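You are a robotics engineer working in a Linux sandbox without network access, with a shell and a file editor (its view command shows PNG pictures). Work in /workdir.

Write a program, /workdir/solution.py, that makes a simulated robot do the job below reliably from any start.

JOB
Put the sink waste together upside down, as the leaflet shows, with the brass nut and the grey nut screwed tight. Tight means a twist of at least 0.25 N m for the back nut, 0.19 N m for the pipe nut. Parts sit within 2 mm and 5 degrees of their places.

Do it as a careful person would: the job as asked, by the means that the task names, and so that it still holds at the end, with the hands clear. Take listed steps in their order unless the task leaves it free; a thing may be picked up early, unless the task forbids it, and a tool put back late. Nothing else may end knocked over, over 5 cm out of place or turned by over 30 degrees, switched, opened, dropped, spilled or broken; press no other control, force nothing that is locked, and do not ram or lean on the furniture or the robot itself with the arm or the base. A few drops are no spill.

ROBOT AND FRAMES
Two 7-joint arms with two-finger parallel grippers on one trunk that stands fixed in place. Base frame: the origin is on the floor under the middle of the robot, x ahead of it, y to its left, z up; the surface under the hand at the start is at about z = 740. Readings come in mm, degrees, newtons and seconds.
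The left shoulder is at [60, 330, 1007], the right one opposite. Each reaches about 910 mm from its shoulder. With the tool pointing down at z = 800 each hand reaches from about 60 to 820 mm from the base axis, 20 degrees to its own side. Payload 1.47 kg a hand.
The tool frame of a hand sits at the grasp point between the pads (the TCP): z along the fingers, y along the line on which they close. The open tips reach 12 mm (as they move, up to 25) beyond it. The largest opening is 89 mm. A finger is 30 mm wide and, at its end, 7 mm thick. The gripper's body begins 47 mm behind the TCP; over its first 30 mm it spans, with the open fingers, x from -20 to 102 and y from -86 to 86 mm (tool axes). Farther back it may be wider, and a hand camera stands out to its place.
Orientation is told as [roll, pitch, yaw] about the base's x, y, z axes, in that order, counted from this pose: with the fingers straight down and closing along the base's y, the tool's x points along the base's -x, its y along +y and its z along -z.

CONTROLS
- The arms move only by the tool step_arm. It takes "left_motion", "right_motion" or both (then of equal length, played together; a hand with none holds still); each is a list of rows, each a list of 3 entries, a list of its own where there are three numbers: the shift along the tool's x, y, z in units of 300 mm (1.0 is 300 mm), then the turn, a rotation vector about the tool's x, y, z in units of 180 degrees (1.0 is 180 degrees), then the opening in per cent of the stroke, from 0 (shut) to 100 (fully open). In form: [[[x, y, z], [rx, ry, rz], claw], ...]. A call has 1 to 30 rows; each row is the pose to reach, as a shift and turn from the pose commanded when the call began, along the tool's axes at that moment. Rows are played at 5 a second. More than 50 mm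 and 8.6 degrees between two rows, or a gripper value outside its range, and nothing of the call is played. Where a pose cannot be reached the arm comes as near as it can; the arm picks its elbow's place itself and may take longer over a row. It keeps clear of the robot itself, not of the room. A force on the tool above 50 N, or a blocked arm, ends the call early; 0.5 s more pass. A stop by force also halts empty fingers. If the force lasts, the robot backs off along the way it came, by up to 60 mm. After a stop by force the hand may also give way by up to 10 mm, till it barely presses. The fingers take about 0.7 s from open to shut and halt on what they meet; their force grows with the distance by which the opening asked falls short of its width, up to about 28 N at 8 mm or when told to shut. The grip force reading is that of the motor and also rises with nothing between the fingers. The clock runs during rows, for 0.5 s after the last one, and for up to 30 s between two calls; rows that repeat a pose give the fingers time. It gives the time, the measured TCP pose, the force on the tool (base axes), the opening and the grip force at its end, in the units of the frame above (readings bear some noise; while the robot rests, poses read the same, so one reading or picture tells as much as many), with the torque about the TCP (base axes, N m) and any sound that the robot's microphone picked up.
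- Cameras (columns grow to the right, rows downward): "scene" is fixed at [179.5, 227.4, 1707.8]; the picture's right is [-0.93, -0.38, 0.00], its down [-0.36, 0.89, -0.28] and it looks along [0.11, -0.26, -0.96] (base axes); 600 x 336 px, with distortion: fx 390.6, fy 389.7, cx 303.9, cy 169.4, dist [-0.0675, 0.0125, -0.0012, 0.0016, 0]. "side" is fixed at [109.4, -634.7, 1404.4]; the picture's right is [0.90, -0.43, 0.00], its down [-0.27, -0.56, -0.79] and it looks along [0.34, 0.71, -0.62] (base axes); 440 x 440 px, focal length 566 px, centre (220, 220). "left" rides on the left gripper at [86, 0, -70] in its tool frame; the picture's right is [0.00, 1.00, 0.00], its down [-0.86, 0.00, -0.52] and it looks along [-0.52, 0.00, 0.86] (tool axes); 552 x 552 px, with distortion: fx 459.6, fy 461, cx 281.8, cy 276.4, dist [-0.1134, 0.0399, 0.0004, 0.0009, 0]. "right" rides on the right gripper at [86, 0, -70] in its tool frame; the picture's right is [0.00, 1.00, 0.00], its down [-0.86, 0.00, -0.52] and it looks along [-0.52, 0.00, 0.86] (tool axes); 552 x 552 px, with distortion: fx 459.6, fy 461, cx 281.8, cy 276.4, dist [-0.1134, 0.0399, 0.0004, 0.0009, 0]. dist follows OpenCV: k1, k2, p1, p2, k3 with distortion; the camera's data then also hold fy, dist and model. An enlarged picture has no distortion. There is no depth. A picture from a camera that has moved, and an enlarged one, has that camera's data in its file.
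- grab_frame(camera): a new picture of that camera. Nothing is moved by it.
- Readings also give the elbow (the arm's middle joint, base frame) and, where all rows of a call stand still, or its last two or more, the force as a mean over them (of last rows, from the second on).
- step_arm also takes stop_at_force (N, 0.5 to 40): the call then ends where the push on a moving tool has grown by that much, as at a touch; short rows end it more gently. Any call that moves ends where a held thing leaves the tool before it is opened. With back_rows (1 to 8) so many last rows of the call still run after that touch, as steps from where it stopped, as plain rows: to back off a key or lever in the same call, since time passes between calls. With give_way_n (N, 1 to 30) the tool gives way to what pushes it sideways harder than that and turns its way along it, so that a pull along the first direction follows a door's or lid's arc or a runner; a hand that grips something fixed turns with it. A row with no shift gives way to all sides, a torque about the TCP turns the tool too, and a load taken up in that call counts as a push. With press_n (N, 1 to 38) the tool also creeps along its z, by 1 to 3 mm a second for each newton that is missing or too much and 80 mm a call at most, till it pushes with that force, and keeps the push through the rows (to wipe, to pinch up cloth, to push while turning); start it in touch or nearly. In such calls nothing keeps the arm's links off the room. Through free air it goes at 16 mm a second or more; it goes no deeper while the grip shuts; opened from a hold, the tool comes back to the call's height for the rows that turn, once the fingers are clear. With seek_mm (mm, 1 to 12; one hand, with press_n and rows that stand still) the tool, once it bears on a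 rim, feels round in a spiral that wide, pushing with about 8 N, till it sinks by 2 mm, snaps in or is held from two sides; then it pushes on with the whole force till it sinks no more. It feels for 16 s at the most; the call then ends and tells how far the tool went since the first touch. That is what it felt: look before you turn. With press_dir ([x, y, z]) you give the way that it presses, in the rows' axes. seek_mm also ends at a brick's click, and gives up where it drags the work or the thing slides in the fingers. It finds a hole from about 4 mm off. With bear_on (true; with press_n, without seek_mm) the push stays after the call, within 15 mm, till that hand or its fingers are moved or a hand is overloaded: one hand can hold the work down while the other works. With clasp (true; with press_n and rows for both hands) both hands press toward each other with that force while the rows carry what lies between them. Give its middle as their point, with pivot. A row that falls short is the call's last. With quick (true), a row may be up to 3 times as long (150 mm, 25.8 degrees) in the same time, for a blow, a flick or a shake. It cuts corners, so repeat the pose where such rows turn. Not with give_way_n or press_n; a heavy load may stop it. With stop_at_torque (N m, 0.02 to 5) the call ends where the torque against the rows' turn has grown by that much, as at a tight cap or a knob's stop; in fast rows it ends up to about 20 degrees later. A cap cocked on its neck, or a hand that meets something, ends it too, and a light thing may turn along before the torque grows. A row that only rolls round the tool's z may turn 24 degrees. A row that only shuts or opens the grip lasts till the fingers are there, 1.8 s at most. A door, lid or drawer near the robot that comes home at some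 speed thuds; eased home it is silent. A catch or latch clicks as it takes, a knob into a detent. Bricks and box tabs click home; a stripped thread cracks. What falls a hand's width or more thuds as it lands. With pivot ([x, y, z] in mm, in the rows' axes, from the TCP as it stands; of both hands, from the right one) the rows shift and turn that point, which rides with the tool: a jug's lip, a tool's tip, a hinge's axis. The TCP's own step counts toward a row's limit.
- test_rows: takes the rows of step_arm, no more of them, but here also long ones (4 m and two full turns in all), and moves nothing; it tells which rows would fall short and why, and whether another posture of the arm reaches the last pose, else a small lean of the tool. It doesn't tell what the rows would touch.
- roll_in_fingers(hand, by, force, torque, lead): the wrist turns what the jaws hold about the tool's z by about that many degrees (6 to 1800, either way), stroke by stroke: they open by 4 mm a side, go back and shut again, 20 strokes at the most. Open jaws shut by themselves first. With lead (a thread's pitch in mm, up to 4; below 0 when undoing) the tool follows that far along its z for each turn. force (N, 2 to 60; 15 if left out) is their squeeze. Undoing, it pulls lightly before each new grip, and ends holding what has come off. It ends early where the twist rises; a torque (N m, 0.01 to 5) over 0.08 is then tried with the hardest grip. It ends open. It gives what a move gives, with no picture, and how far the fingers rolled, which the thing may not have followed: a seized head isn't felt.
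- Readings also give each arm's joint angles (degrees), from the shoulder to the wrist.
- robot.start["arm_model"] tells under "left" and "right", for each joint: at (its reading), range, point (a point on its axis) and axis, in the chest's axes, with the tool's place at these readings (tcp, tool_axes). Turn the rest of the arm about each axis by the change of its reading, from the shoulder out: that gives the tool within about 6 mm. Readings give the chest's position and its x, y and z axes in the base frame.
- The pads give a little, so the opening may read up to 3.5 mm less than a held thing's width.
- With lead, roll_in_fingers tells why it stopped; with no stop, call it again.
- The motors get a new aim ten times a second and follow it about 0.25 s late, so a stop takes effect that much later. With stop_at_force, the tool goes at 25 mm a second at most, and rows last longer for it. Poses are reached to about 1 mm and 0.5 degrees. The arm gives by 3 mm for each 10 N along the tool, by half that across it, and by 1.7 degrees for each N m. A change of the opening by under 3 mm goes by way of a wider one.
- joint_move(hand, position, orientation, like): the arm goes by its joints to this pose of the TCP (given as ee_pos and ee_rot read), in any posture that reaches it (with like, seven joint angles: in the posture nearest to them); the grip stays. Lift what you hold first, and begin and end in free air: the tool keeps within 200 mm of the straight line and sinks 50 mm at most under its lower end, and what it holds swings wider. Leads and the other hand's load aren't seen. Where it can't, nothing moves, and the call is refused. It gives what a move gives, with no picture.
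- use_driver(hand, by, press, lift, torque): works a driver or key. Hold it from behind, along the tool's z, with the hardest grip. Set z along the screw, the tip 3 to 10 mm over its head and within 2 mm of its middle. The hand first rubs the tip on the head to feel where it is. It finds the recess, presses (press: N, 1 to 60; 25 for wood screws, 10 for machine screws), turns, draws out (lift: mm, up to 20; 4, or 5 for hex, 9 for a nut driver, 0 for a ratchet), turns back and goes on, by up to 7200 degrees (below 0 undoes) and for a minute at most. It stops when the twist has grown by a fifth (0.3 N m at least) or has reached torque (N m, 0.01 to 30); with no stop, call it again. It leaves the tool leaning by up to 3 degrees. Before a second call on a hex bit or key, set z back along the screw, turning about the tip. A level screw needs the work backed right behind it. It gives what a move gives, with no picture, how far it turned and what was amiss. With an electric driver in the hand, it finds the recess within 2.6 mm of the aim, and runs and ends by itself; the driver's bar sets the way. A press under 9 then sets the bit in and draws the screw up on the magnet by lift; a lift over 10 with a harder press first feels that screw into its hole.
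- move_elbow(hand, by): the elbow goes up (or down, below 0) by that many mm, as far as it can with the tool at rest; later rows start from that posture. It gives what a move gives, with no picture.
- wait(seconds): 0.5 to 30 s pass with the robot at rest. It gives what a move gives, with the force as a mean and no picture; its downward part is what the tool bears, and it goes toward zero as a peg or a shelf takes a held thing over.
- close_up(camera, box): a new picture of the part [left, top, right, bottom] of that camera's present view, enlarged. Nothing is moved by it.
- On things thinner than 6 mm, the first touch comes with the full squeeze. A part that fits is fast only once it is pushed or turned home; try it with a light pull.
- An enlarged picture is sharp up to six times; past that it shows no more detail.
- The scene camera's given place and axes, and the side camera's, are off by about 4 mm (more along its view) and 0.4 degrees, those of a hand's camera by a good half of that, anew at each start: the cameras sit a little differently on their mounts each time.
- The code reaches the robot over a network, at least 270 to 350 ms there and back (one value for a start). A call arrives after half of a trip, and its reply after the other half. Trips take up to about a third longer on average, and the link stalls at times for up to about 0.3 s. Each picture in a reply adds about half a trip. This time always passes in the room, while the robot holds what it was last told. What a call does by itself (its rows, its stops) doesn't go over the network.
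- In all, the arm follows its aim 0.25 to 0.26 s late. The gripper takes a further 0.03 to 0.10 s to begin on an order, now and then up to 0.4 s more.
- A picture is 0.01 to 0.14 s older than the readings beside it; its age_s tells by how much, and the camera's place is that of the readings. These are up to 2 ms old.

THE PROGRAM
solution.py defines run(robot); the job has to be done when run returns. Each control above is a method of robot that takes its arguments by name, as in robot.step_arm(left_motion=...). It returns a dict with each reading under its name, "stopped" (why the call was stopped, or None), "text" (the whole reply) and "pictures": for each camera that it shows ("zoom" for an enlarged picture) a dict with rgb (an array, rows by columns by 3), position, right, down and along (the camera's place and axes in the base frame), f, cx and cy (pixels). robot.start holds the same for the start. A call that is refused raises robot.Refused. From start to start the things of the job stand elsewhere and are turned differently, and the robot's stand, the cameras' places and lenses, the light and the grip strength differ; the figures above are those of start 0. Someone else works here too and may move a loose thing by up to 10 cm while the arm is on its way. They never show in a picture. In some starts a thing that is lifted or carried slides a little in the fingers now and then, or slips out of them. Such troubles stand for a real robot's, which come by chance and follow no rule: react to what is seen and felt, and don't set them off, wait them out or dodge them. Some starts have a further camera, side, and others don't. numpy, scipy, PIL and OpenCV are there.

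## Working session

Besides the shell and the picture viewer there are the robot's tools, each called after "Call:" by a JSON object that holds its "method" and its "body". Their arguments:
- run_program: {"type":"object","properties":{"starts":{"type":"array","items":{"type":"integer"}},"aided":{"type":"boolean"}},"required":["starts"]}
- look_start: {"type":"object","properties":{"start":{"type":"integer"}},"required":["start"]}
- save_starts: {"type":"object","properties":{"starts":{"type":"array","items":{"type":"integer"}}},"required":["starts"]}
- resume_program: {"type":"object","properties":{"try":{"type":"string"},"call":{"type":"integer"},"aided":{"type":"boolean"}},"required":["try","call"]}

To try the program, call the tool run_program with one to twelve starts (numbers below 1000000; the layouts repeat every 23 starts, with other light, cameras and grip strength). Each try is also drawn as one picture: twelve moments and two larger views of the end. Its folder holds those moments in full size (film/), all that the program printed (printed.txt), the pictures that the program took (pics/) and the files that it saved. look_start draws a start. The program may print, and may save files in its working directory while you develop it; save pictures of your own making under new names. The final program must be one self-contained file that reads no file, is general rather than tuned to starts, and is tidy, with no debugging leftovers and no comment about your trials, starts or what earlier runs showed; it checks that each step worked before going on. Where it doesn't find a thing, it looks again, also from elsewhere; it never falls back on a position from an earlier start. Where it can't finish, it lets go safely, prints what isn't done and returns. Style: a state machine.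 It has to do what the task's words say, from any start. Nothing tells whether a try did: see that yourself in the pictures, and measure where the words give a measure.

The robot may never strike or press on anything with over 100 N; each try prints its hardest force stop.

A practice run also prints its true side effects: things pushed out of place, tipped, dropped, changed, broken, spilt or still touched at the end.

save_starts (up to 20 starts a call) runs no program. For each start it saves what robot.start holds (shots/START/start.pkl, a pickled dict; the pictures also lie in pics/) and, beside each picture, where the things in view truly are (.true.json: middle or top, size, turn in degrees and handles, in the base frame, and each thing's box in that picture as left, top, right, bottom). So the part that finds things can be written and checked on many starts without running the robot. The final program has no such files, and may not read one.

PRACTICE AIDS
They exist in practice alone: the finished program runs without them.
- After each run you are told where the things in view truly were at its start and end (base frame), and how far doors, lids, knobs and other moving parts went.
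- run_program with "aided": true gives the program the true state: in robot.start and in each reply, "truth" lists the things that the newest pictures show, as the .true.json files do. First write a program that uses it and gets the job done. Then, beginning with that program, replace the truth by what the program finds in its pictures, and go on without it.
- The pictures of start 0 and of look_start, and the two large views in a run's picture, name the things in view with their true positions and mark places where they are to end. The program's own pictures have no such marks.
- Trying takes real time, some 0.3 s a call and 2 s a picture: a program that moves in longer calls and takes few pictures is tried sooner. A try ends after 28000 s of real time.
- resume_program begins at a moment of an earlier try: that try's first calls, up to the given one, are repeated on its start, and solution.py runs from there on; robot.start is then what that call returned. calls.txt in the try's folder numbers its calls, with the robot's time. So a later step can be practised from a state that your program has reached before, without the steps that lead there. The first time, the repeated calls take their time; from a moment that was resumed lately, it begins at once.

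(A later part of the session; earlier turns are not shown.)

```bash
cd /workdir; sed -n 1,290p src/f_job.py
```

```text
# ---------------------------------------------------------------- the job

CAMERA_DOWN = 31
MOST_SETBACKS = 10
SEARCH_ORDER = (FIBRE, BACK_NUT, SEAL, CONE, RUBBER, TRAP_NUT, PIPE_NUT, PIPE)
CALIBRATION_VIEWS = ((20, 0, 225, 50), (65, 0, 300, -90), (110, 31, 240, 0), (155, -14, 270, 0), (200, 0, 225, -50),
                     (245, 0, 300, 90))
LIGHT_PUSH = 13


class Job:
    """The state machine. A state does its step, checks it and returns the next state, or raises Trouble."""

    def __init__(self, robot):
        self.link = Link(robot)
        self.arms = [Arm(self.link, side) for side in ('left', 'right')]
        self.room = Room()
        self.plan = Planner(self.room)
        self.arm = None             # the arm at work; the other one is at home
        self.part = None            # the part being worked on
        self.grip = None            # the tool's pose in that part's frame, while it is held
        self.tool = None            # where the hand is to go next
        self.sweep = 0              # how far it can turn a nut from there
        self.calibrated, self.surveyed, self.tight = [], False, []
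        self.setbacks = self.repeats = 0

    def run(self):
        state = self.clear_view
        while state:
            try:
                state = state()
            except Trouble as trouble:
                print('Setback:', trouble)
                self.setbacks += 1
                self.repeats, self.plan.doubt = 0, min(self.setbacks - 0.5, 4)
                state = self.recover if self.setbacks <= MOST_SETBACKS else self.give_up

    def advance(self):
        self.setbacks = self.repeats = self.plan.doubt = 0
        return self.choose

    def again(self, state):
        """Goes back to a state, but not for ever."""
        self.repeats += 1
        if self.repeats > 5:
            raise Trouble(f'the work on the {self.part.name} does not get on')
        return state

    # ---- shared moves

    def travel(self, arm, target, opening=None):
        """Brings the hand, with what it holds, over everything to the target."""
        room, joints = self.room, arm.chain.posture(target)
        if joints is None:
            raise Trouble(f'the {arm.side} arm does not reach its place')
        if self.arm not in (None, arm):
            self.travel(self.arm, self.arm.home)
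        self.arm, skin = arm, hand_skin(round(arm.gap), opening or round(arm.gap))
        if self.grip:
            skin = np.vstack([skin, self.part.points(self.grip.inverse())])
        far = arm.is_far(joints, 75 if self.grip else 42)
        near = self.grip or np.linalg.norm(flat(target.p - arm.aim.p)) < 30
        start, end = self.plan.route(arm, target, skin, room.ceiling + 55 if far else
                                     room.table + 50 if near else room.ceiling + 15, far)
        way = [start, start] if start.p[2] > arm.aim.p[2] + 1 else []
        if far:
            self.pass_through(way)
            arm.jump(end)
        way = [] if far else way + [end]
        low = np.clip(room.ceiling + 5 - target.to_world(skin)[:, 2].min(), 0, end.p[2] - target.p[2])
        if end.p[2] > target.p[2] + low + 1 or opening not in (None, arm.opening):
            way += [end, target.shifted(UP * low)]
        self.pass_through(way, opening=opening)
        self.pass_through([target] * int(low > 1), stop_at_force=10)
        arm.settle(2.5)

    def pass_through(self, way, step=30, **options):
        if way and self.arm.move(*way, step=step, **options):
            raise Trouble(f'the {self.arm.side} hand was stopped on its way')

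    def stand_over(self, point, pitch, distance):
        choice = self.plan.vantage([self.arm] if self.grip else self.arms, point, pitch, distance)
        self.travel(choice.arm, choice.tool, None if self.grip else FULL_GAP)

    def lower(self, target, last, force, step):
        """Goes over the target and down to it, feeling its way for the last so many mm.

        Gives how far short of the target a touch has ended that.
        """
        arm = self.arm

        def way(goal):
            aim = goal @ arm.lag
            return [Pose(np.r_[aim.p[:2], arm.aim.p[2]], aim.R), aim]

        self.pass_through(way(target.shifted(UP * last)), step=12)
        stopped = arm.move(*way(target), step=step, stop_at_force=force)
        if not stopped and arm.pose.p[2] - target.p[2] < 2.5:
            return 0
        if not stopped:
            arm.relax()
        return arm.pose.p[2] - target.p[2]

    def surround(self, part, choice):
        """Brings the open hand round a part of the stack, after a last look at where the stack is."""
        room, anchor, planned = self.room, self.room.anchor, self.room.foot
        self.travel(choice.arm, drawn_back(choice.tool), part.opening)
        sighting = self.see_stacked(anchor)
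        if sighting.score < SEEN or np.linalg.norm(anchor.top(sighting.pose) - room.mouth) > 12:
            raise Trouble('the stack is not where it was')
        room.move_stack(sighting.pose.p)
        self.tool = choice.tool.shifted(room.foot - planned)
        if self.lower(self.tool, 35, force=6, step=5) > 2.5:
            raise Trouble(f'the hand met something over the {part.name}')

    def holds(self, part):
        return -4.5 < self.arm.gap - part.width < 3

    def let_go(self):
        self.room.note(self.part, self.arm.pose @ self.grip.inverse())
        self.grip = None
        self.arm.open(self.part.opening)

    # ---- shared looks

    def stations(self, middle, first=()):
        """Goes from one place to the next round a point, and gives a picture from above at each."""
        offsets = np.array([(-70, 170, 0), (70, 170, 0), (70, 0, 0), (-70, 0, 0), (-70, -170, 0), (70, -170, 0)])
        for point in [*first, *(middle + offsets)]:
            self.stand_over(point + self.plan.doubt * flat(self.plan.dice.uniform(-15, 15, 3)), CAMERA_DOWN, 330)
            yield self.arm.look()

    def spot(self, view, part, axes):
        """The best sighting of a loose part in a whole picture, confirmed in an enlarged one."""
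        room, others, found = self.room, self.room.others(part), best([])
        possible = partial(room.possible, part)
        for pose in search(view, part, axes, room.table + BOARD_HEIGHT, 3, room.before_leaflet, possible):
            rough = refine(view, part, pose, others, rounds=1)
            whole = rough.score > LIKELY and in_sight(view, part, rough.pose) > 0.85
            if found.score < CLEAR and whole and possible(rough.pose):
                sighting = refine(self.arm.look(part.points(rough.pose)), part, rough.pose, others)
                if sighting.score > SEEN and possible(sighting.pose):
                    found = best([found, sighting])
        return found

    def spot_anyhow(self, view, part):
        return best(self.spot(view, part, axes) for axes in ([PROPPED, LYING] if part is PIPE else [PROPPED]))

    def see_stacked(self, part, shift=0, view=None, held=()):
        """A close look at a part of the stack, with the stack shifted from where it was."""
        pose = self.room.poses[part].shifted(shift)
        heights = np.linspace(part.seat, THREADS[part].start, 4) if part in THREADS and part not in self.tight else []
        poses = [pose] + [Pose.along(self.room.foot + shift + UP * height) for height in heights]
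        view, found = view or self.arm.look(part.points(pose), margin=20), best([])
        for aside, freedom in product([0] + [heading(angle) * 7 for angle in range(0, 360, 60)], (RISING, SLIDING)):
            if found.score < CLEAR:
                others = [*self.room.stacked(part, shift=shift + aside), *held]
                sighting = best_of(view, part, [pose.shifted(aside) for pose in poses], others, freedom)
                if sighting.pose and min(abs(sighting.pose.p[2] - pose.p[2]) for pose in poses) < 3.5:
                    found = best([found, sighting])
        return found

    def see_landed(self, part):
        """An enlarged look for a part that has been let go over the stack."""
        room, landing = self.room, self.room.landing(part)
        rises = np.arange(0, min(room.mouth[2] - landing.p[2] + 5, 40), 5)
        return best_of(self.arm.look(part.points(landing), margin=25), part,
                       [landing.shifted(UP * rise) for rise in rises], room.stacked())

    def face_stack(self, part):
        tall = PIPE in self.room.stack + [part]
        self.stand_over(part.middle(self.room.landing(part)), 0, 230 if tall else 190)

    # ---- getting to know the table

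    def clear_view(self):
        self.travel(self.arms[0], self.arms[0].home)
        self.arm = self.arms[1]
        return self.choose

    def choose(self):
        room = self.room
        loose = [part for part in room.stack if part in THREADS and part not in self.tight]
        lost = [part for part in room.missing[:1 if self.setbacks > 3 else None] if part not in room.poses]
        if WASTE not in room.poses:
            return self.find_waste
        if len(self.calibrated) < len(self.arms):
            return self.calibrate
        if not room.leaflet:
            return self.find_leaflet
        if not self.surveyed:
            return self.survey
        if not loose + room.missing:
            return self.finish
        self.part = (lost + loose + room.missing)[0]
        return self.find_part if lost else self.reach_nut if loose else self.approach

    def find_waste(self):
        for view in self.stations(TABLE_MIDDLE, [TABLE_MIDDLE]):
            sighting = self.spot(view, WASTE, STANDING)
            if sighting.score > (CLEAR if self.setbacks < 2 else SEEN):
                self.room.note(WASTE, sighting.pose)
                return self.choose
        raise Trouble('the sink waste is not to be seen')

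    def calibrate(self):
        """Finds how a hand's camera sits on its mount, from views of the waste from all round."""
        arm = next(arm for arm in self.arms[::-1] if arm not in self.calibrated)
        pose, sightings = self.room.poses[WASTE], []
        for yaw, pitch, distance, aside in CALIBRATION_VIEWS:
            for more_yaw, more_pitch in ((0, 0), (15, 0), (-15, 0), (0, -15), (0, 15)):
                axes = tool_axes((yaw + more_yaw) * arm.sign + 8 * self.plan.chance(), pitch + more_pitch)
                tool = arm.facing(WASTE.middle(pose), axes, distance, aside)
                if arm.chain.strain(arm.chain.posture(tool)) < 5:
                    self.travel(arm, tool)
                    view = arm.look(WASTE.points(pose))
                    sighting = best_of(view, WASTE, [pose] + search(view, WASTE, STANDING, pose.p[2], 2))
                    if sighting.score > SEEN:
                        sightings.append((view.hand, WASTE.middle(sighting.pose)))
                    break
        mount, middle, miss = solve_mount(sightings) if len(sightings) > 2 else (None, None, np.inf)
        if miss > 0.8:
            del self.room.poses[WASTE]
            raise Trouble(f'the views of the waste from the {arm.side} camera do not agree')
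        arm.mount = mount
        self.calibrated.append(arm)
        self.room.note(WASTE, WASTE.centred(middle, UP))
        return self.choose

    def find_leaflet(self):
        """Measures the plane of the leaflet, which stands close behind the parts."""
        foot = self.room.foot
        tools = [Pose(foot + [-10, 0, 212], tool_axes(yaw, -22)) for yaw in (-15, 0, 15)]
        choices = (self.plan.choice(arm, tool, 0) for arm in self.arms for tool in tools)
        choice, views = feasible(self.plan.nearest(choices), 'look at the leaflet'), []
        for aside in (-55, 55):
            self.travel(choice.arm, choice.tool.shifted([0, aside, 0]))
            views.append(self.arm.look())
        points = triangulate(*views)
        points = points[(points[:, 2] > foot[2] + 22) & (np.linalg.norm(points - foot, axis=1) > 120)]
        plane = plane_through(points, views[0].eye)
        if not plane or plane.z[2] > 0.85:
            raise Trouble('the leaflet is not to be seen')
        self.room.leaflet = plane
        return self.choose

    def survey(self):
        """Finds the board and the parts; those that look less like any other come first."""
        room, views = self.room, []
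        for view in self.stations(room.foot):
            views.append(view)
            for part, axes in [(part, PROPPED) for part in SEARCH_ORDER] + [(PIPE, LYING)]:
                sighting = best([]) if part in room.poses else self.spot(view, part, axes)
                if sighting.score > CLEAR:
                    room.note(part, sighting.pose)
        room.board = room.board or board_round(room.foot, views)
        if not room.board:
            raise Trouble('the board is not to be seen')
        self.surveyed = True
        return self.choose

    def find_part(self):
        """Looks for a part that is not where it was: first near there, then all over the table."""
        part, room = self.part, self.room
        first = [np.r_[room.last_seen[part].p[:2], room.table]] if part in room.last_seen else []
        for view in self.stations(room.foot, first):
            sighting = self.spot_anyhow(view, part)
            if sighting.score > (CLEAR if self.setbacks < 3 else SEEN):
                room.note(part, sighting.pose)
                return self.choose
        room.poses, self.surveyed = dict(room.stacked()), False     # it may have been taken for another part
        raise Trouble(f'the {part.name} is not to be seen')

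    def find_stack(self):
        """Looks where the stack stands now, and whether a part that was lost has fallen into its place."""
        room, marker = self.room, self.room.marker
        known = room.poses[marker]

        def possible(pose):
            return np.linalg.norm(pose.p - known.p) < 150 and room.before_leaflet(pose.p, 25)

        for view in self.stations(room.foot, [room.foot]):
            for pose in [known] + search(view, marker, STANDING, known.p[2], 3, room.before_leaflet, possible):
                shift = flat(pose.p - known.p)
                sighting = self.see_stacked(marker, shift)
                if sighting.score > (SEEN if np.linalg.norm(shift) < 20 else CLEAR - 0.02 * self.setbacks):
                    room.move_stack(sighting.pose.p)
                    if self.grip:
```

```bash
cd /workdir; sed -n 290,560p src/f_job.py
```

```text
                    if self.grip:
                        return self.align
                    return self.check if self.part in room.stack + room.missing[:1] else self.choose
        raise Trouble('the stack is not to be seen')

    # ---- putting a part on

    def approach(self):
        """Brings the open hand over the part and looks whether it still lies as planned."""
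        part, room = self.part, self.room
        planned = room.poses[part]
        choice = self.plan.pick(self.arms, part)
        rise = part.highest(planned) + 22 - choice.tool.to_world(hand_skin(part.opening))[:, 2].min()
        self.travel(choice.arm, choice.tool.shifted(UP * rise), part.opening)
        sighting = refine(self.arm.look(part.points(planned)), part, planned, room.others(part))
        if sighting.score < CLEAR:
            sighting = best([sighting, self.spot_anyhow(self.arm.look(), part)])
        if sighting.score < SEEN:
            del room.poses[part]
            return self.again(self.find_part)
        room.note(part, sighting.pose)
        pose = room.poses[part]
        self.tool = Pose(pose.p, swing(planned.z, pose.z) @ planned.R) @ planned.inverse() @ choice.tool
        changed = np.linalg.norm(part.middle(pose) - part.middle(planned)) > 5 or angle_between(pose.z, planned.z) > 6
        if changed or room.crowding(self.tool, part.gaps, [part]) > choice.cost + 3:
            return self.again(self.approach)
        return self.grasp

    def grasp(self):
        arm, part = self.arm, self.part
        short = self.lower(self.tool, arm.pose.p[2] - self.tool.p[2] - 14, force=6, step=5)
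        if short > 2.5:
            raise Trouble(f'the hand met something over the {part.name}')
        arm.follow([arm.aim.shifted(UP * 0.8 * bool(short)), 0])
        if not self.holds(part):
            raise Trouble(f'the fingers did not close on the {part.name}')
        self.grip = self.room.poses.pop(part).inverse() @ arm.pose
        return self.align

    def align(self):
        """Holds the part over the stack and measures the two against each other in one picture."""
        arm, part, room, anchor = self.arm, self.part, self.room, self.room.anchor
        fittings = self.plan.fittings(arm, part, self.grip)
        if not fittings:
            return self.set_down
        self.travel(arm, self.plan.hover(self.plan.nearest(fittings), part, self.grip))
        expected = arm.pose @ self.grip.inverse()
        view = arm.look(np.vstack([part.points(expected), anchor.points(room.poses[anchor])]), margin=8)
        held = self.see_held(view, expected)
        self.grip = held.inverse() @ view.hand
        sighting = self.see_stacked(anchor, view=view, held=[(part, held)])
        if sighting.score < SEEN:
            raise Trouble('the stack is not where it was')
        shift = anchor.top(sighting.pose) - room.mouth
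        room.move_stack(room.mouth + shift)
        if max(np.linalg.norm(shift), np.linalg.norm(held.p - expected.p), angle_between(held.z, UP)) > 5:
            return self.again(self.align)
        self.tool = Pose(room.mouth + UP * shift[2], swing(held.z, UP) @ held.R) @ self.grip
        return self.insert

    def see_held(self, view, expected):
        """The pose of the part in the fingers, where it may have slid or swung."""
        part = self.part
        sighting = refine(view, part, expected)
        if sighting.score < CLEAR:
            touch = view.hand.to_world(UP * (tip_reach(part.width) - 5))
            poses = [expected.turned(view.hand.R[:, 1] * angle, touch).shifted(view.hand.R @ [x, 0, z])
                     for angle in (0, -14, 14, -28, 28) for x in (-7, 0, 7) for z in (-6, 0, 6, 12)]
            sighting = best([sighting, best_of(view, part, poses)])
        if sighting.score < SEEN:
            raise Trouble(f'the {part.name} is not to be seen in the fingers')
        if part is PIPE:
            unswung = best_of(view, part, [expected], freedom=RISING)
            sighting = unswung if unswung.score > sighting.score - 0.05 else sighting
        return Pose(sighting.pose.p, swing(expected.z, sighting.pose.z) @ expected.R)

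    def insert(self):
        """Lowers the part to where it is let go; if it meets a rim, feels round for the way in."""
        arm, part, room = self.arm, self.part, self.room
        least, most = part.drop
        depth = room.mouth[2] - room.landing(part).p[2]
        lift = min(self.plan.lift(part, self.grip), most) if least else -2
        target, allowed = self.tool.shifted(UP * (lift - depth)), 8 if least else most + 0.5 - lift
        force = 7 if least else 12
        short = self.lower(target, depth - lift + 4, force, step=2.5)
        if short > allowed:
            short = self.lower(arm.pose.shifted(-UP * short), short + 1, force, step=2.5)
        if short > allowed and self.holds(part):
            arm.seek()
        if not self.holds(part):
            raise Trouble(f'the {part.name} has left the fingers')
        if arm.pose.p[2] - target.p[2] > allowed:
            raise Trouble(f'the {part.name} sticks on its way down')
        room.move_stack(room.foot + arm.pose.p - target.p)
        self.let_go()
        return self.check

    def check(self):
        """Looks whether the part has come down to its place."""
        part, room = self.part, self.room
        self.face_stack(part)
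        if part in room.stack:
            return self.check_nut
        sighting, landing = self.see_landed(part), room.landing(part)
        if sighting.score < SEEN:
            if part in room.poses and np.linalg.norm(flat(room.poses[part].p - room.foot)) < 30:
                del room.poses[part]
                raise Trouble(f'the {part.name} is not on the stack')
            return self.choose
        off = part.middle(sighting.pose) - part.middle(landing)
        askew = angle_between(sighting.pose.z, UP) > (2.5 if part is CONE else 6)
        if askew or np.linalg.norm(flat(off)) > 5 or abs(off[2]) > 3:
            room.note(part, sighting.pose)
            return self.again(self.shake_down if part is CONE and np.linalg.norm(off) < 14 else self.approach)
        room.poses[part] = landing
        room.stack.append(part)
        room.move_stack(part.middle(sighting.pose))
        return self.advance()

    def shake_down(self):
        """Lifts the trap nut a little and lowers it again, which rights a cone seal that is wedged inside."""
        self.surround(TRAP_NUT, self.plan.pick(self.arms, TRAP_NUT))
        low = self.arm.aim
        self.arm.follow([0, *(low.shifted(UP * rise) for rise in (2, 4, 6, 6, 4, 2, 0, -1, -1)), TRAP_NUT.opening])
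        return self.check

    def set_down(self):
        """Stands the held part on the board, to take it anew."""
        choice = self.plan.free_spot(self.arms, self.arm, self.part, self.grip)
        self.travel(choice.arm, choice.tool.shifted(UP * HOVER))
        self.lower(choice.tool.shifted(-UP * 4), 12, force=5, step=3)
        self.let_go()
        return self.again(self.choose)

    # ---- screwing a nut on

    def reach_nut(self):
        """Closes the hand on the nut, at the start of a stroke."""
        choice, self.sweep = self.plan.stroke(self.arms, self.part)
        self.surround(self.part, choice)
        self.take_nut([])
        return self.screw

    def arc(self, pose, first, last, step):
        """The hand's poses on its way clockwise round the stack, from one angle to another."""
        angles = np.linspace(first, last, int(abs(last - first) / step) + 2)[1:]
        return [pose.turned(-UP * angle, self.room.foot) for angle in angles]

    def turned(self):
        """How far the hand has turned clockwise since the start of the stroke."""
        return (azimuth(self.tool.R[:, 1]) - azimuth(self.arm.pose.R[:, 1]) + 30) % 360 - 30

    def take_nut(self, way):
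        """At the end of the way, grips the nut with a light push that keeps the waste from turning along."""
        if self.arm.follow([*way, 0, self.arm.pushing(self.tool, LIGHT_PUSH)], quick=True) or not self.holds(self.part):
            raise Trouble(f'the fingers did not close on the {self.part.name}')

    def turn_nut(self, angle, step, push, torque):
        """Turns the hand clockwise while it pushes down; tells whether the twist grew to that torque."""
        poses = [self.arm.pushing(pose, push) for pose in self.arc(self.tool, 0, angle, step)]
        return 'torque' in self.arm.follow(poses, 0, stop_at_torque=torque)

    def swing_back(self):
        """Lets go of the nut, notes how far it has gone down, and takes it anew at the start of the stroke."""
        arm, nut, room, turned = self.arm, self.part, self.room, self.turned()
        sunk = UP * min(THREADS[nut].lead * turned / 360, room.poses[nut].p[2] - room.foot[2] - nut.seat)
        room.poses[nut], self.tool = room.poses[nut].shifted(-sunk), self.tool.shifted(-sunk)
        end = self.tool.turned(-UP * turned, room.foot)
        end = end.shifted(UP * (arm.pose.p[2] - end.p[2]))
        self.take_nut([end, end, nut.opening, *self.arc(self.tool, turned, 0, 16), self.tool, self.tool])

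    def screw(self):
        """Runs the nut down, stroke by stroke, until the wrist has felt its seat twice running."""
        nut, room, stops = self.part, self.room, []
        turns = (room.poses[nut].p[2] - room.foot[2] - nut.seat) / THREADS[nut].lead + 1.5
        while stops[-2:] != [True, True] and stops.count(False) * self.sweep < turns * 360:
            stops.append(self.turn_nut(self.sweep, 8.3, LIGHT_PUSH, 0.1))
            self.swing_back()
        return self.tighten

    def tread(self):
        """Sets the fingertips on top of the pipe nut, beside the pipe: they would slide down its sides."""
        arm, axes, gap = self.arm, self.tool.R, PIPE.width + 5
        top = self.room.foot + UP * (PIPE_NUT.seat + PIPE_NUT.height)
        top = Pose(top - axes @ [-15, 0, tip_reach(gap)], axes)
        arm.follow([self.tool, self.tool, PIPE_NUT.opening, top.shifted(UP * 9), top.shifted(UP * 9), gap], 2)
        arm.settle(1)
        if not 2 < self.lower(top.shifted(-UP * 5), 10, force=5, step=2) < 9:
            raise Trouble('the fingertips do not land on the pipe nut')
        self.tool = top.shifted(UP * (arm.pose.p[2] - top.p[2]))

    def bear_down(self):
        """Presses the stack on the board, so that the waste does not turn along. Gives the push that this takes."""
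        arm, wanted = self.arm, THREADS[self.part].press
        push = 0.85 * wanted
        for _ in range(4):
            self.pass_through([arm.pushing(self.tool, push)], step=8)
            sunk, felt = self.tool.p[2] - arm.pose.p[2], arm.read('contact_force')[2]
            self.tool, push = self.tool.shifted(-UP * sunk), push - sunk / YIELD_DOWN
            if abs(felt - wanted) < 2:
                break
            push = min(push * wanted / max(felt, 0.7 * wanted), 1.7 * wanted)
        return push

    def twist(self, angle, factor):
        """Turns the pressed nut slowly, and tells whether it stood so many times its twist."""
        stood = self.turn_nut(angle, 3, self.bear_down(), factor * THREADS[self.part].twist)
        self.tool = self.tool.turned(-UP * self.turned(), self.room.foot)
        self.arm.move(self.tool, step=10)
        return stood

    def tighten(self):
        """Turns the nut hard, and then tries whether it stands its twist."""
        if self.part is PIPE_NUT:
            self.tread()
        self.twist(min(self.sweep - 15, 30), 2)
        if self.twist(15, 1.25):
            self.tight.append(self.part)
        self.arm.move(self.tool, self.tool.shifted(UP * 3), opening=self.part.opening)
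        return self.check

    def check_nut(self):
        """Looks how far down its thread the nut is."""
        nut, room, tight = self.part, self.room, self.part in self.tight
        self.tight = [other for other in self.tight if other is not nut]
        sighting = self.see_stacked(nut)
        if sighting.score < SEEN:
            raise Trouble(f'the {nut.name} is not to be seen on the stack')
        room.move_stack(sighting.pose.p)
        height = np.clip(sighting.pose.p[2] - room.foot[2], nut.seat, THREADS[nut].start)
        if tight and height < nut.seat + 4:
            room.poses[nut] = Pose.along(room.foot + UP * nut.seat)
            self.tight.append(nut)
            return self.advance()
        room.poses[nut] = Pose.along(room.foot + UP * height)
        return self.again(self.reach_nut)

    # ---- the end, and troubles

    def finish(self):
        self.travel(self.arm, self.arm.home)
        print('The sink waste is put together, and both nuts are tight.')

    def recover(self):
        """Sees what the hand still holds, and goes on from what is then the case."""
        arm = self.arm
        if self.grip and not self.holds(self.part):
            self.room.last_seen[self.part], self.grip = arm.pose @ self.grip.inverse(), None
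        if self.grip and self.setbacks % 3 == 0:
            return self.set_down
        if arm.opening == 0 and not self.grip:
            arm.open(self.part.opening)
        return self.find_stack if self.room.board and self.room.missing else self.choose

    def give_up(self):
        """Sets down what the hand holds, takes the hand away and tells what is left to do."""
        try:
            self.repeats = 0
            if self.recover() and self.grip:
                self.set_down()
            self.travel(self.arm, self.arm.home)
        except Trouble as trouble:
            print('Setback:', trouble)
        undone = [f'the {part.name} is not on' for part in self.room.missing]
        undone += [f'the {nut.name} is not tight' for nut in THREADS if nut not in self.tight]
        print('Not done:', '; '.join(undone or ['the hand is not parked']))


def run(robot):
    Job(robot).run()
```

```bash
cd /workdir; cat src/c_vision.py
```

```text
# ---------------------------------------------------------------- pictures

class View:
    """A picture from a hand's camera, with the pose of the camera and of the fingers before it."""

    def __init__(self, picture, hand, gap, mount):
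        self.rgb = picture['rgb']
        self.tones = np.sqrt(self.rgb.astype(np.float32) + 4) * 16
        axes = Rotation.from_matrix(np.c_[picture['right'], picture['down'], picture['along']]).as_matrix()
        self.camera = hand @ mount @ hand.inverse() @ Pose(np.array(picture['position'], float), axes)
        self.hand, self.fingers = hand, finger_boxes(gap)
        self.focal = np.array([picture['f'], picture.get('fy', picture['f'])], float)
        self.centre = np.array([picture['cx'], picture['cy']], float)
        self.distortion = picture.get('dist', np.zeros(5))
        self.plans = {}

    def moved(self, hand, gap):
        """The same camera with the hand elsewhere, for telling what it would see."""
        view = copy.copy(self)
        view.camera, view.hand, view.fingers = hand @ self.hand.inverse() @ self.camera, hand, finger_boxes(gap)
        return view

    @property
    def eye(self):
        return self.camera.p

    def rays(self, pixels):
        flat_pixels = (np.array(pixels) - self.centre) / self.focal
        ideal = cv2.undistortPoints(flat_pixels[:, None], np.eye(3), np.array(self.distortion, float))[:, 0]
        return unit(np.c_[ideal, np.ones(len(ideal))] @ self.camera.R.T)

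    def project(self, points):
        q = self.camera.to_local(points)
        x, y = np.moveaxis(q[..., :2] / np.maximum(q[..., 2:], 1.0), -1, 0)
        k1, k2, p1, p2, k3 = self.distortion
        r2 = np.minimum(x * x + y * y, 1.5)
        gain = 1 + r2 * (k1 + r2 * (k2 + r2 * k3))
        return np.stack([x * gain + 2 * p1 * x * y + p2 * (r2 + 2 * x * x),
                         y * gain + p1 * (r2 + 2 * y * y) + 2 * p2 * x * y], -1) * self.focal + self.centre

    def scale(self, point):
        """Pixels per mm at a point."""
        return self.focal[0] / max(self.camera.to_local(point)[2], 20.0)

    def shows(self, points, others=()):
        """Which points are in the picture and hidden neither by the fingers nor by the other parts."""
        pixels = self.project(points)
        seen = ((pixels > 2) & (pixels < np.array(self.rgb.shape[1::-1]) - 3)).all(-1)
        eye = self.hand.to_local(self.eye)
        rays = self.hand.to_local(points) - eye + 1e-6
        pace = np.moveaxis(1 / rays, -1, 0).astype(np.float32)
        for low, high in self.fingers:
            a, b = ([side * k for side, k in zip((corner - eye).tolist(), pace)] for corner in (low - 0.8, high + 0.8))
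            seen &= np.minimum(a, b).max(0) > np.minimum(np.maximum(a, b).min(0), 1.0)
        for part, pose in others:
            seen[seen] = ~part.hides(pose.to_local(points[seen]), pose.to_local(self.eye))
        return seen

    def sample(self, image, pixels):
        pixels = pixels.astype(np.float32)
        return cv2.remap(image, pixels[..., 0], pixels[..., 1], cv2.INTER_LINEAR, borderMode=cv2.BORDER_REPLICATE)

    def plan(self, level):
        """The picture laid on the level plane at that height, in cells of 2 mm.

        Gives the cells' places, their colours, which of them are seen and the edges in 8 directions.
        """
        if level not in self.plans:
            drop = self.eye[2] - level
            middle = self.eye + self.camera.z * drop / max(-self.camera.z[2], 0.5)
            steps = np.arange(-2 * int(0.4 * drop + 25), 2 * int(0.4 * drop + 25))
            grid = np.dstack(np.meshgrid(middle[0] + steps, middle[1] + steps, [level])).astype(np.float32)
            pixels = self.project(grid)
            blur = max(0.4 * self.scale(middle), 0.3)
            tones = cv2.GaussianBlur(self.sample(cv2.GaussianBlur(self.tones, None, blur), pixels), None, 0.6)
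            dx, dy = (cv2.Sobel(tones, cv2.CV_32F, k, 1 - k, scale=0.125) for k in (1, 0))
            xx, yy, xy = (dx * dx).sum(2), (dy * dy).sum(2), (dx * dy).sum(2)
            weight = 1 / (xx + yy + 36)
            cells = grid[::2, ::2]
            seen = self.shows(cells)
            edges = []
            for twice in np.arange(8) * np.pi / 4:
                along = ((yy - xx) * np.cos(twice) - 2 * xy * np.sin(twice)) * weight
                edges.append(cv2.dilate(np.maximum(along, 0).astype(np.float32) ** 3, np.ones((3, 3)))[::2, ::2] * seen)
            edges = np.array(edges)
            self.plans[level] = cells, self.sample(self.rgb, pixels[::2, ::2]), seen, edges - np.roll(edges, 4, 0) / 2
        return self.plans[level]


def shades(rgb):
    r, g, b = np.moveaxis(np.log(rgb.astype(np.float32) + 6), -1, 0)
    return np.stack([r - g, b - g, np.maximum(np.maximum(r, g), b)], -1)


def likeness(part, rgb):
    """From 0 to 1: how well these colours suit the part."""
    return 1 / (1 + ((((shades(rgb) - part.colour[0]) / part.colour[1]) ** 2).sum(-1) / 2) ** 2)


def measure(view, part, pose, span, others):
    """Looks across each edge of the part for edges in the picture, up to span mm away.

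    Gives their offsets in mm, their strengths, and the change of offset with a shift of each point.
    """
    points, tangents, _ = part.sketch(pose, view.eye)
    seen = view.shows(points, others)
    points, tangents = points[seen], tangents[seen]
    if len(points) < 20:
        return None
    scale, pixels = view.scale(part.middle(pose)), view.project(points)
    along = unit(view.project(points + 0.1 * tangents) - pixels)
    normal = along[:, ::-1] * [-1, 1]
    step = 0.5 if span * scale < 12 else 1.0
    reach = np.ceil(span * scale / step) + 4
    offsets = np.arange(-reach, reach + 1) * step
    lines = pixels[:, None] + offsets[:, None] * normal[:, None]
    profile = sum(view.sample(view.tones, lines + k * scale * along[:, None]) for k in (-0.6, -0.2, 0.2, 0.6)) / 4
    profile = cv2.GaussianBlur(profile, (5, 1), 0.5 / step, sigmaY=0.01)
    slope = np.linalg.norm(profile[:, 2:] - profile[:, :-2], axis=2) / (2 * step)
    before, here, after = slope[:, :-2], slope[:, 1:-1], slope[:, 2:]
    peak = (here > before) & (here >= after)
    where = (offsets[2:-2] + peak * step / 2 * (before - after) / np.minimum(before - 2 * here + after, -1e-6)) / scale
    strength = peak * here ** 2 / (here ** 2 + 25)
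    best = np.argsort(-strength, axis=1)[:, :6]
    change = np.stack([((view.project(points + 0.1 * e) - pixels) * normal).sum(1) for e in np.eye(3)], 1)
    sector = (np.round(np.arctan2(along[:, 1], along[:, 0]) * 6 / np.pi) % 6).astype(int)
    share = 1 / np.sqrt(np.bincount(sector)[sector] / len(sector))
    return (np.take_along_axis(where, best, 1), np.take_along_axis(strength, best, 1), change / (0.1 * scale),
            points, share / share.mean())


# What a fit may change: the place on the level, the height as well, or the tilt as well.
SLIDING, RISING, TILTING = 2, 3, 5


def fit(view, part, pose, spans, others, freedom):
    """Moves the part until its edges lie on those of the picture. Gives the pose and a score from 0 to 1."""
    for span in spans:
        found = measure(view, part, pose, span, others)
        if not found:
            return pose, 0.0
        where, strength, change, points, share = found
        middle = part.middle(pose)
        tilts = np.cross(points - middle, change) @ pose.R[:, :2] / 25
        jacobian = np.c_[change, tilts] * (np.arange(5) < freedom)
        damping = np.eye(5) * len(points) * 1e-4 * span ** 3
        move = np.zeros(5)
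        for sigma in np.geomspace(span / 2, max(0.15, span / 8), 12):
            error = where - (jacobian @ move)[:, None]
            weight = strength * np.exp(-0.5 * (error / sigma) ** 2)
            normal = (jacobian.T * weight.sum(1)) @ jacobian + damping
            move += np.linalg.solve(normal, jacobian.T @ (weight * error).sum(1) - damping @ move)
        pose = part.centred(middle + move[:3], turn(np.degrees(pose.R[:, :2] @ move[3:] / 25)) @ pose.z)
    sigma = max(0.25, 0.6 / view.scale(middle))
    return pose, ((strength * np.exp(-0.5 * (error / sigma) ** 2)).max(1) * share).mean()


def colour_match(view, part, pose, others):
    """From 0 to 1: how well the colours where the part is in sight suit it."""
    faces = part.sketch(pose, view.eye)[2]
    faces = faces[view.shows(faces, others)]
    return likeness(part, view.sample(view.rgb, view.project(faces)[None])).mean() if len(faces) else 0.0


def in_sight(view, part, pose, others=()):
    """The share of the part's near side that a picture shows."""
    return view.shows(part.sketch(pose, view.eye)[2], others).mean()


def leaning(*tilts):
    """Axes all round, for pairs of a tilt and a count."""
    return [turn(heading(a) * tilt) @ UP for tilt, count in tilts for a in np.arange(count) * 360 / count]


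STANDING = leaning((0, 1))
PROPPED = leaning((0, 1), (13, 6), (26, 12))
LYING = leaning((93, 48))


def search(view, part, axes, ground, count, region=lambda point: True, possible=lambda pose: True):
    """The poses in a picture that look most like the part resting with one of these axes."""
    rise = -part.lowest(part.centred(np.zeros(3), axes[0]))
    level = 5 * round((ground + rise) / 5)
    cells, rgb, seen, edges = view.plan(level)
    size, rim, colour = int(np.clip(750 / rise, 16, 40)), 45, likeness(part, rgb) * seen
    layers = np.concatenate([edges / 90, colour[None] / 60]).astype(np.float32)
    layers = np.pad(layers, ((0, 0), (rim, rim + size), (rim, rim + size)))
    windows = np.lib.stride_tricks.sliding_window_view(layers, (size, size), (1, 2))
    busy = cv2.blur(np.maximum(edges, 0).max(0), (35, 35)) * cv2.blur(colour, (35, 35))
    hits, chosen = [], []
    for i, j in product(range(0, len(cells), size), repeat=2):
        middle = cells[i, j] + [size, size, 0]
        if busy[i:i + size, j:j + size].max() < 0.004 or not region(middle):
            continue
        for axis in axes:
            points, tangents, faces = part.sketch(part.centred(middle, axis), view.eye)
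            rays = np.vstack([spread(points, 90), spread(faces, 40), spread(points + tangents, 90)]) - view.eye
            marks = (view.eye + rays * (level - view.eye[2]) / rays[:, 2:] - middle)[:, :2]
            run = marks[130:] - marks[:90]
            layer = np.r_[np.round(np.arctan2(run[:, 1], run[:, 0]) * 8 / np.pi).astype(int) % 8, [8] * 40]
            dj, di = np.clip(np.round(marks[:130] / 2), -rim, rim).astype(int).T + rim
            score = windows[layer, i + di, j + dj].sum(0)
            down, right = np.unravel_index(score.argmax(), score.shape)
            hits.append((score.max(), cells[i, j] + [2 * right, 2 * down, 0], axis))
    for score, middle, axis in sorted(hits, key=lambda hit: -hit[0]):
        if len(chosen) == count or score < 0.3:
            break
        pose = part.centred(middle, axis)
        if all(np.linalg.norm(middle - part.middle(other)) > 12 for other in chosen) and possible(pose):
            chosen.append(pose)
    return chosen


def solve_mount(sightings):
    """The small shift and turn of a hand's camera that brings its sightings of one point together.

    Each sighting is a pose of the hand and the point as seen from there. Gives the correction,
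    in the tool's frame, the point, and the largest miss across the line of sight that is left.
    """
    rows, values = [np.c_[np.diag([0.02] * 3 + [10.0] * 3), np.zeros((6, 3))]], [np.zeros(6)]
    for hand, point in sightings:
        sight = hand.to_local(point) - CAMERA.p
        weight = swing(UP, hand.R @ sight).T * [[1], [1], [0.08]]
        rows.append(weight @ np.c_[hand.R, hand.R @ np.cross(np.eye(3), sight).T, -np.eye(3)])
        values.append(-weight @ point)
    rows, values = np.vstack(rows), np.concatenate(values)
    x = np.linalg.lstsq(rows, values, rcond=None)[0]
    R = turn(np.degrees(x[3:6]))
    return Pose(CAMERA.p + x[:3] - R @ CAMERA.p, R), x[6:], np.abs(rows @ x - values)[6:].max()


LIKELY, SEEN, CLEAR, SHARP = 0.25, 0.4, 0.6, 0.72

Sighting = namedtuple('Sighting', 'pose score')
Block = namedtuple('Block', 'top half')


def judge(view, part, pose, spans, others, freedom):
    """Fits the part if the picture takes in enough of it; the score is for edges and colour together."""
    if in_sight(view, part, pose) < 0.5:
        return Sighting(pose, 0.0)
    pose, score = fit(view, part, pose, spans, others, freedom)
    return Sighting(pose, score * min(1.0, colour_match(view, part, pose, others) / 0.5))


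def best(sightings):
    return max(sightings, key=lambda sighting: sighting.score, default=Sighting(None, 0.0))


def best_of(view, part, poses, others=(), freedom=TILTING):
    """The best fit that can be had from these rough poses."""
    freedom = min(freedom, RISING) if part is WASTE else freedom
    tries = sorted((judge(view, part, pose, (4, 2.5), others, freedom) for pose in poses), key=lambda one: -one.score)
    return best(judge(view, part, one.pose, (2, 1.5, 1), others, freedom) for one in tries[:3] if one.score > 0.1)


def refine(view, part, pose, others=(), rounds=3):
    """Fits from near a pose. While the fit is poor it tries other tilts, then other distances too."""
    level = abs(pose.z[2]) < 0.6
    rest = unit(flat(pose.z)) if level else UP * np.sign(pose.z[2])
    axes = [rest] + [swing(UP, rest) @ axis for axis in leaning((5 if part is PIPE else 18, 6 * (part is not WASTE)))]
    sight = unit(part.middle(pose) - view.eye)
    found = best_of(view, part, [pose, part.centred(part.middle(pose), rest)], others)
    if rounds > 1 and found.score < SHARP:
        start, pivot = found.pose or pose, part.height * (0.5 if level else pose.z[2] > 0)
        poses = [Pose.along(start.p + (start.z - axis) * pivot, axis) for axis in axes]
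        found = best([found, best_of(view, part, poses, others)])
    if rounds > 2 and found.score < CLEAR:
        poses = [part.centred(part.middle(pose) + sight * far, axis) for axis in axes for far in (-7, 0, 7)]
        found = best([found, best_of(view, part, poses, others)])
    return found


def triangulate(a, b):
    """Points of the room that two pictures both show."""
    sift = cv2.SIFT_create()
    (marks_a, codes_a), (marks_b, codes_b) = (sift.detectAndCompute(view.rgb.max(2), None) for view in (a, b))
    if min(len(marks_a), len(marks_b)) < 10:
        return np.zeros((0, 3))
    pairs = [m for m, n in cv2.BFMatcher().knnMatch(codes_a, codes_b, k=2) if m.distance < 0.75 * n.distance]
    if not pairs:
        return np.zeros((0, 3))
    u, v = a.rays([marks_a[m.queryIdx].pt for m in pairs]), b.rays([marks_b[m.trainIdx].pt for m in pairs])
    normal, base = np.cross(u, v), b.eye - a.eye
    depth = (np.cross(base, v) * normal).sum(1) / np.maximum((normal ** 2).sum(1), 1e-9)
    return (a.eye + u * depth[:, None])[(np.abs(unit(normal) @ base) < 3) & (depth > 100) & (depth < 700)]


def plane_through(points, eye):
    """The plane on which most of the points lie, with its z toward the eye, or None."""
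    if len(points) < 25:
        return None
    triples = points[np.random.default_rng(0).integers(len(points), size=(400, 3))]
    on = max((np.abs((points - p) @ (unit(cross(q - p, r - p)) + 1e-9)) < 2 for p, q, r in triples
              if np.linalg.norm(cross(q - p, r - p)) > 100), key=np.sum, default=[])
    if np.sum(on) < 25:
        return None
    middle = points[on].mean(0)
    normal = np.linalg.svd(points[on] - middle)[2][2]
    return Pose.along(middle, normal * np.sign(normal @ (eye - middle)))


def board_round(foot, views):
    """The middle, the axes and the half sizes of the plain rectangle on which the waste stands."""
    plans = [view.plan(round(foot[2]))[:3] for view in views]
    places = np.vstack([cells[seen] for cells, _, seen in plans])[:, :2] - foot[:2]
    hues = np.vstack([shades(rgb[seen])[:, :2] for _, rgb, seen in plans])
    hue = np.median(hues[np.abs(np.hypot(*places.T) - 55) < 10], axis=0)
    alike, seen = np.zeros((2, 500, 500))
    cell = tuple(np.clip(np.round(places / 2).astype(int) + 250, 0, 499).T)
    np.add.at(alike, cell, np.linalg.norm(hues - hue, axis=1) < 0.17)
    np.add.at(seen, cell, 1)
    mask = cv2.morphologyEx((alike > 0.5 * seen).astype(np.uint8), cv2.MORPH_OPEN, np.ones((12, 12)))
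    _, labels, sizes, _ = cv2.connectedComponentsWithStats(mask)
    if len(sizes) < 2:
        return None
    inside = (np.argwhere(labels == 1 + sizes[1:, 4].argmax()) - 250.5) * 2
    middle, sides, angle = cv2.minAreaRect(inside.astype(np.float32))
    axes = turn(UP * (angle + 90 * (sides[0] > sides[1])))
    return Block(Pose(foot + np.r_[middle, 0], axes), np.sort(sides) / 2 + 1)
```

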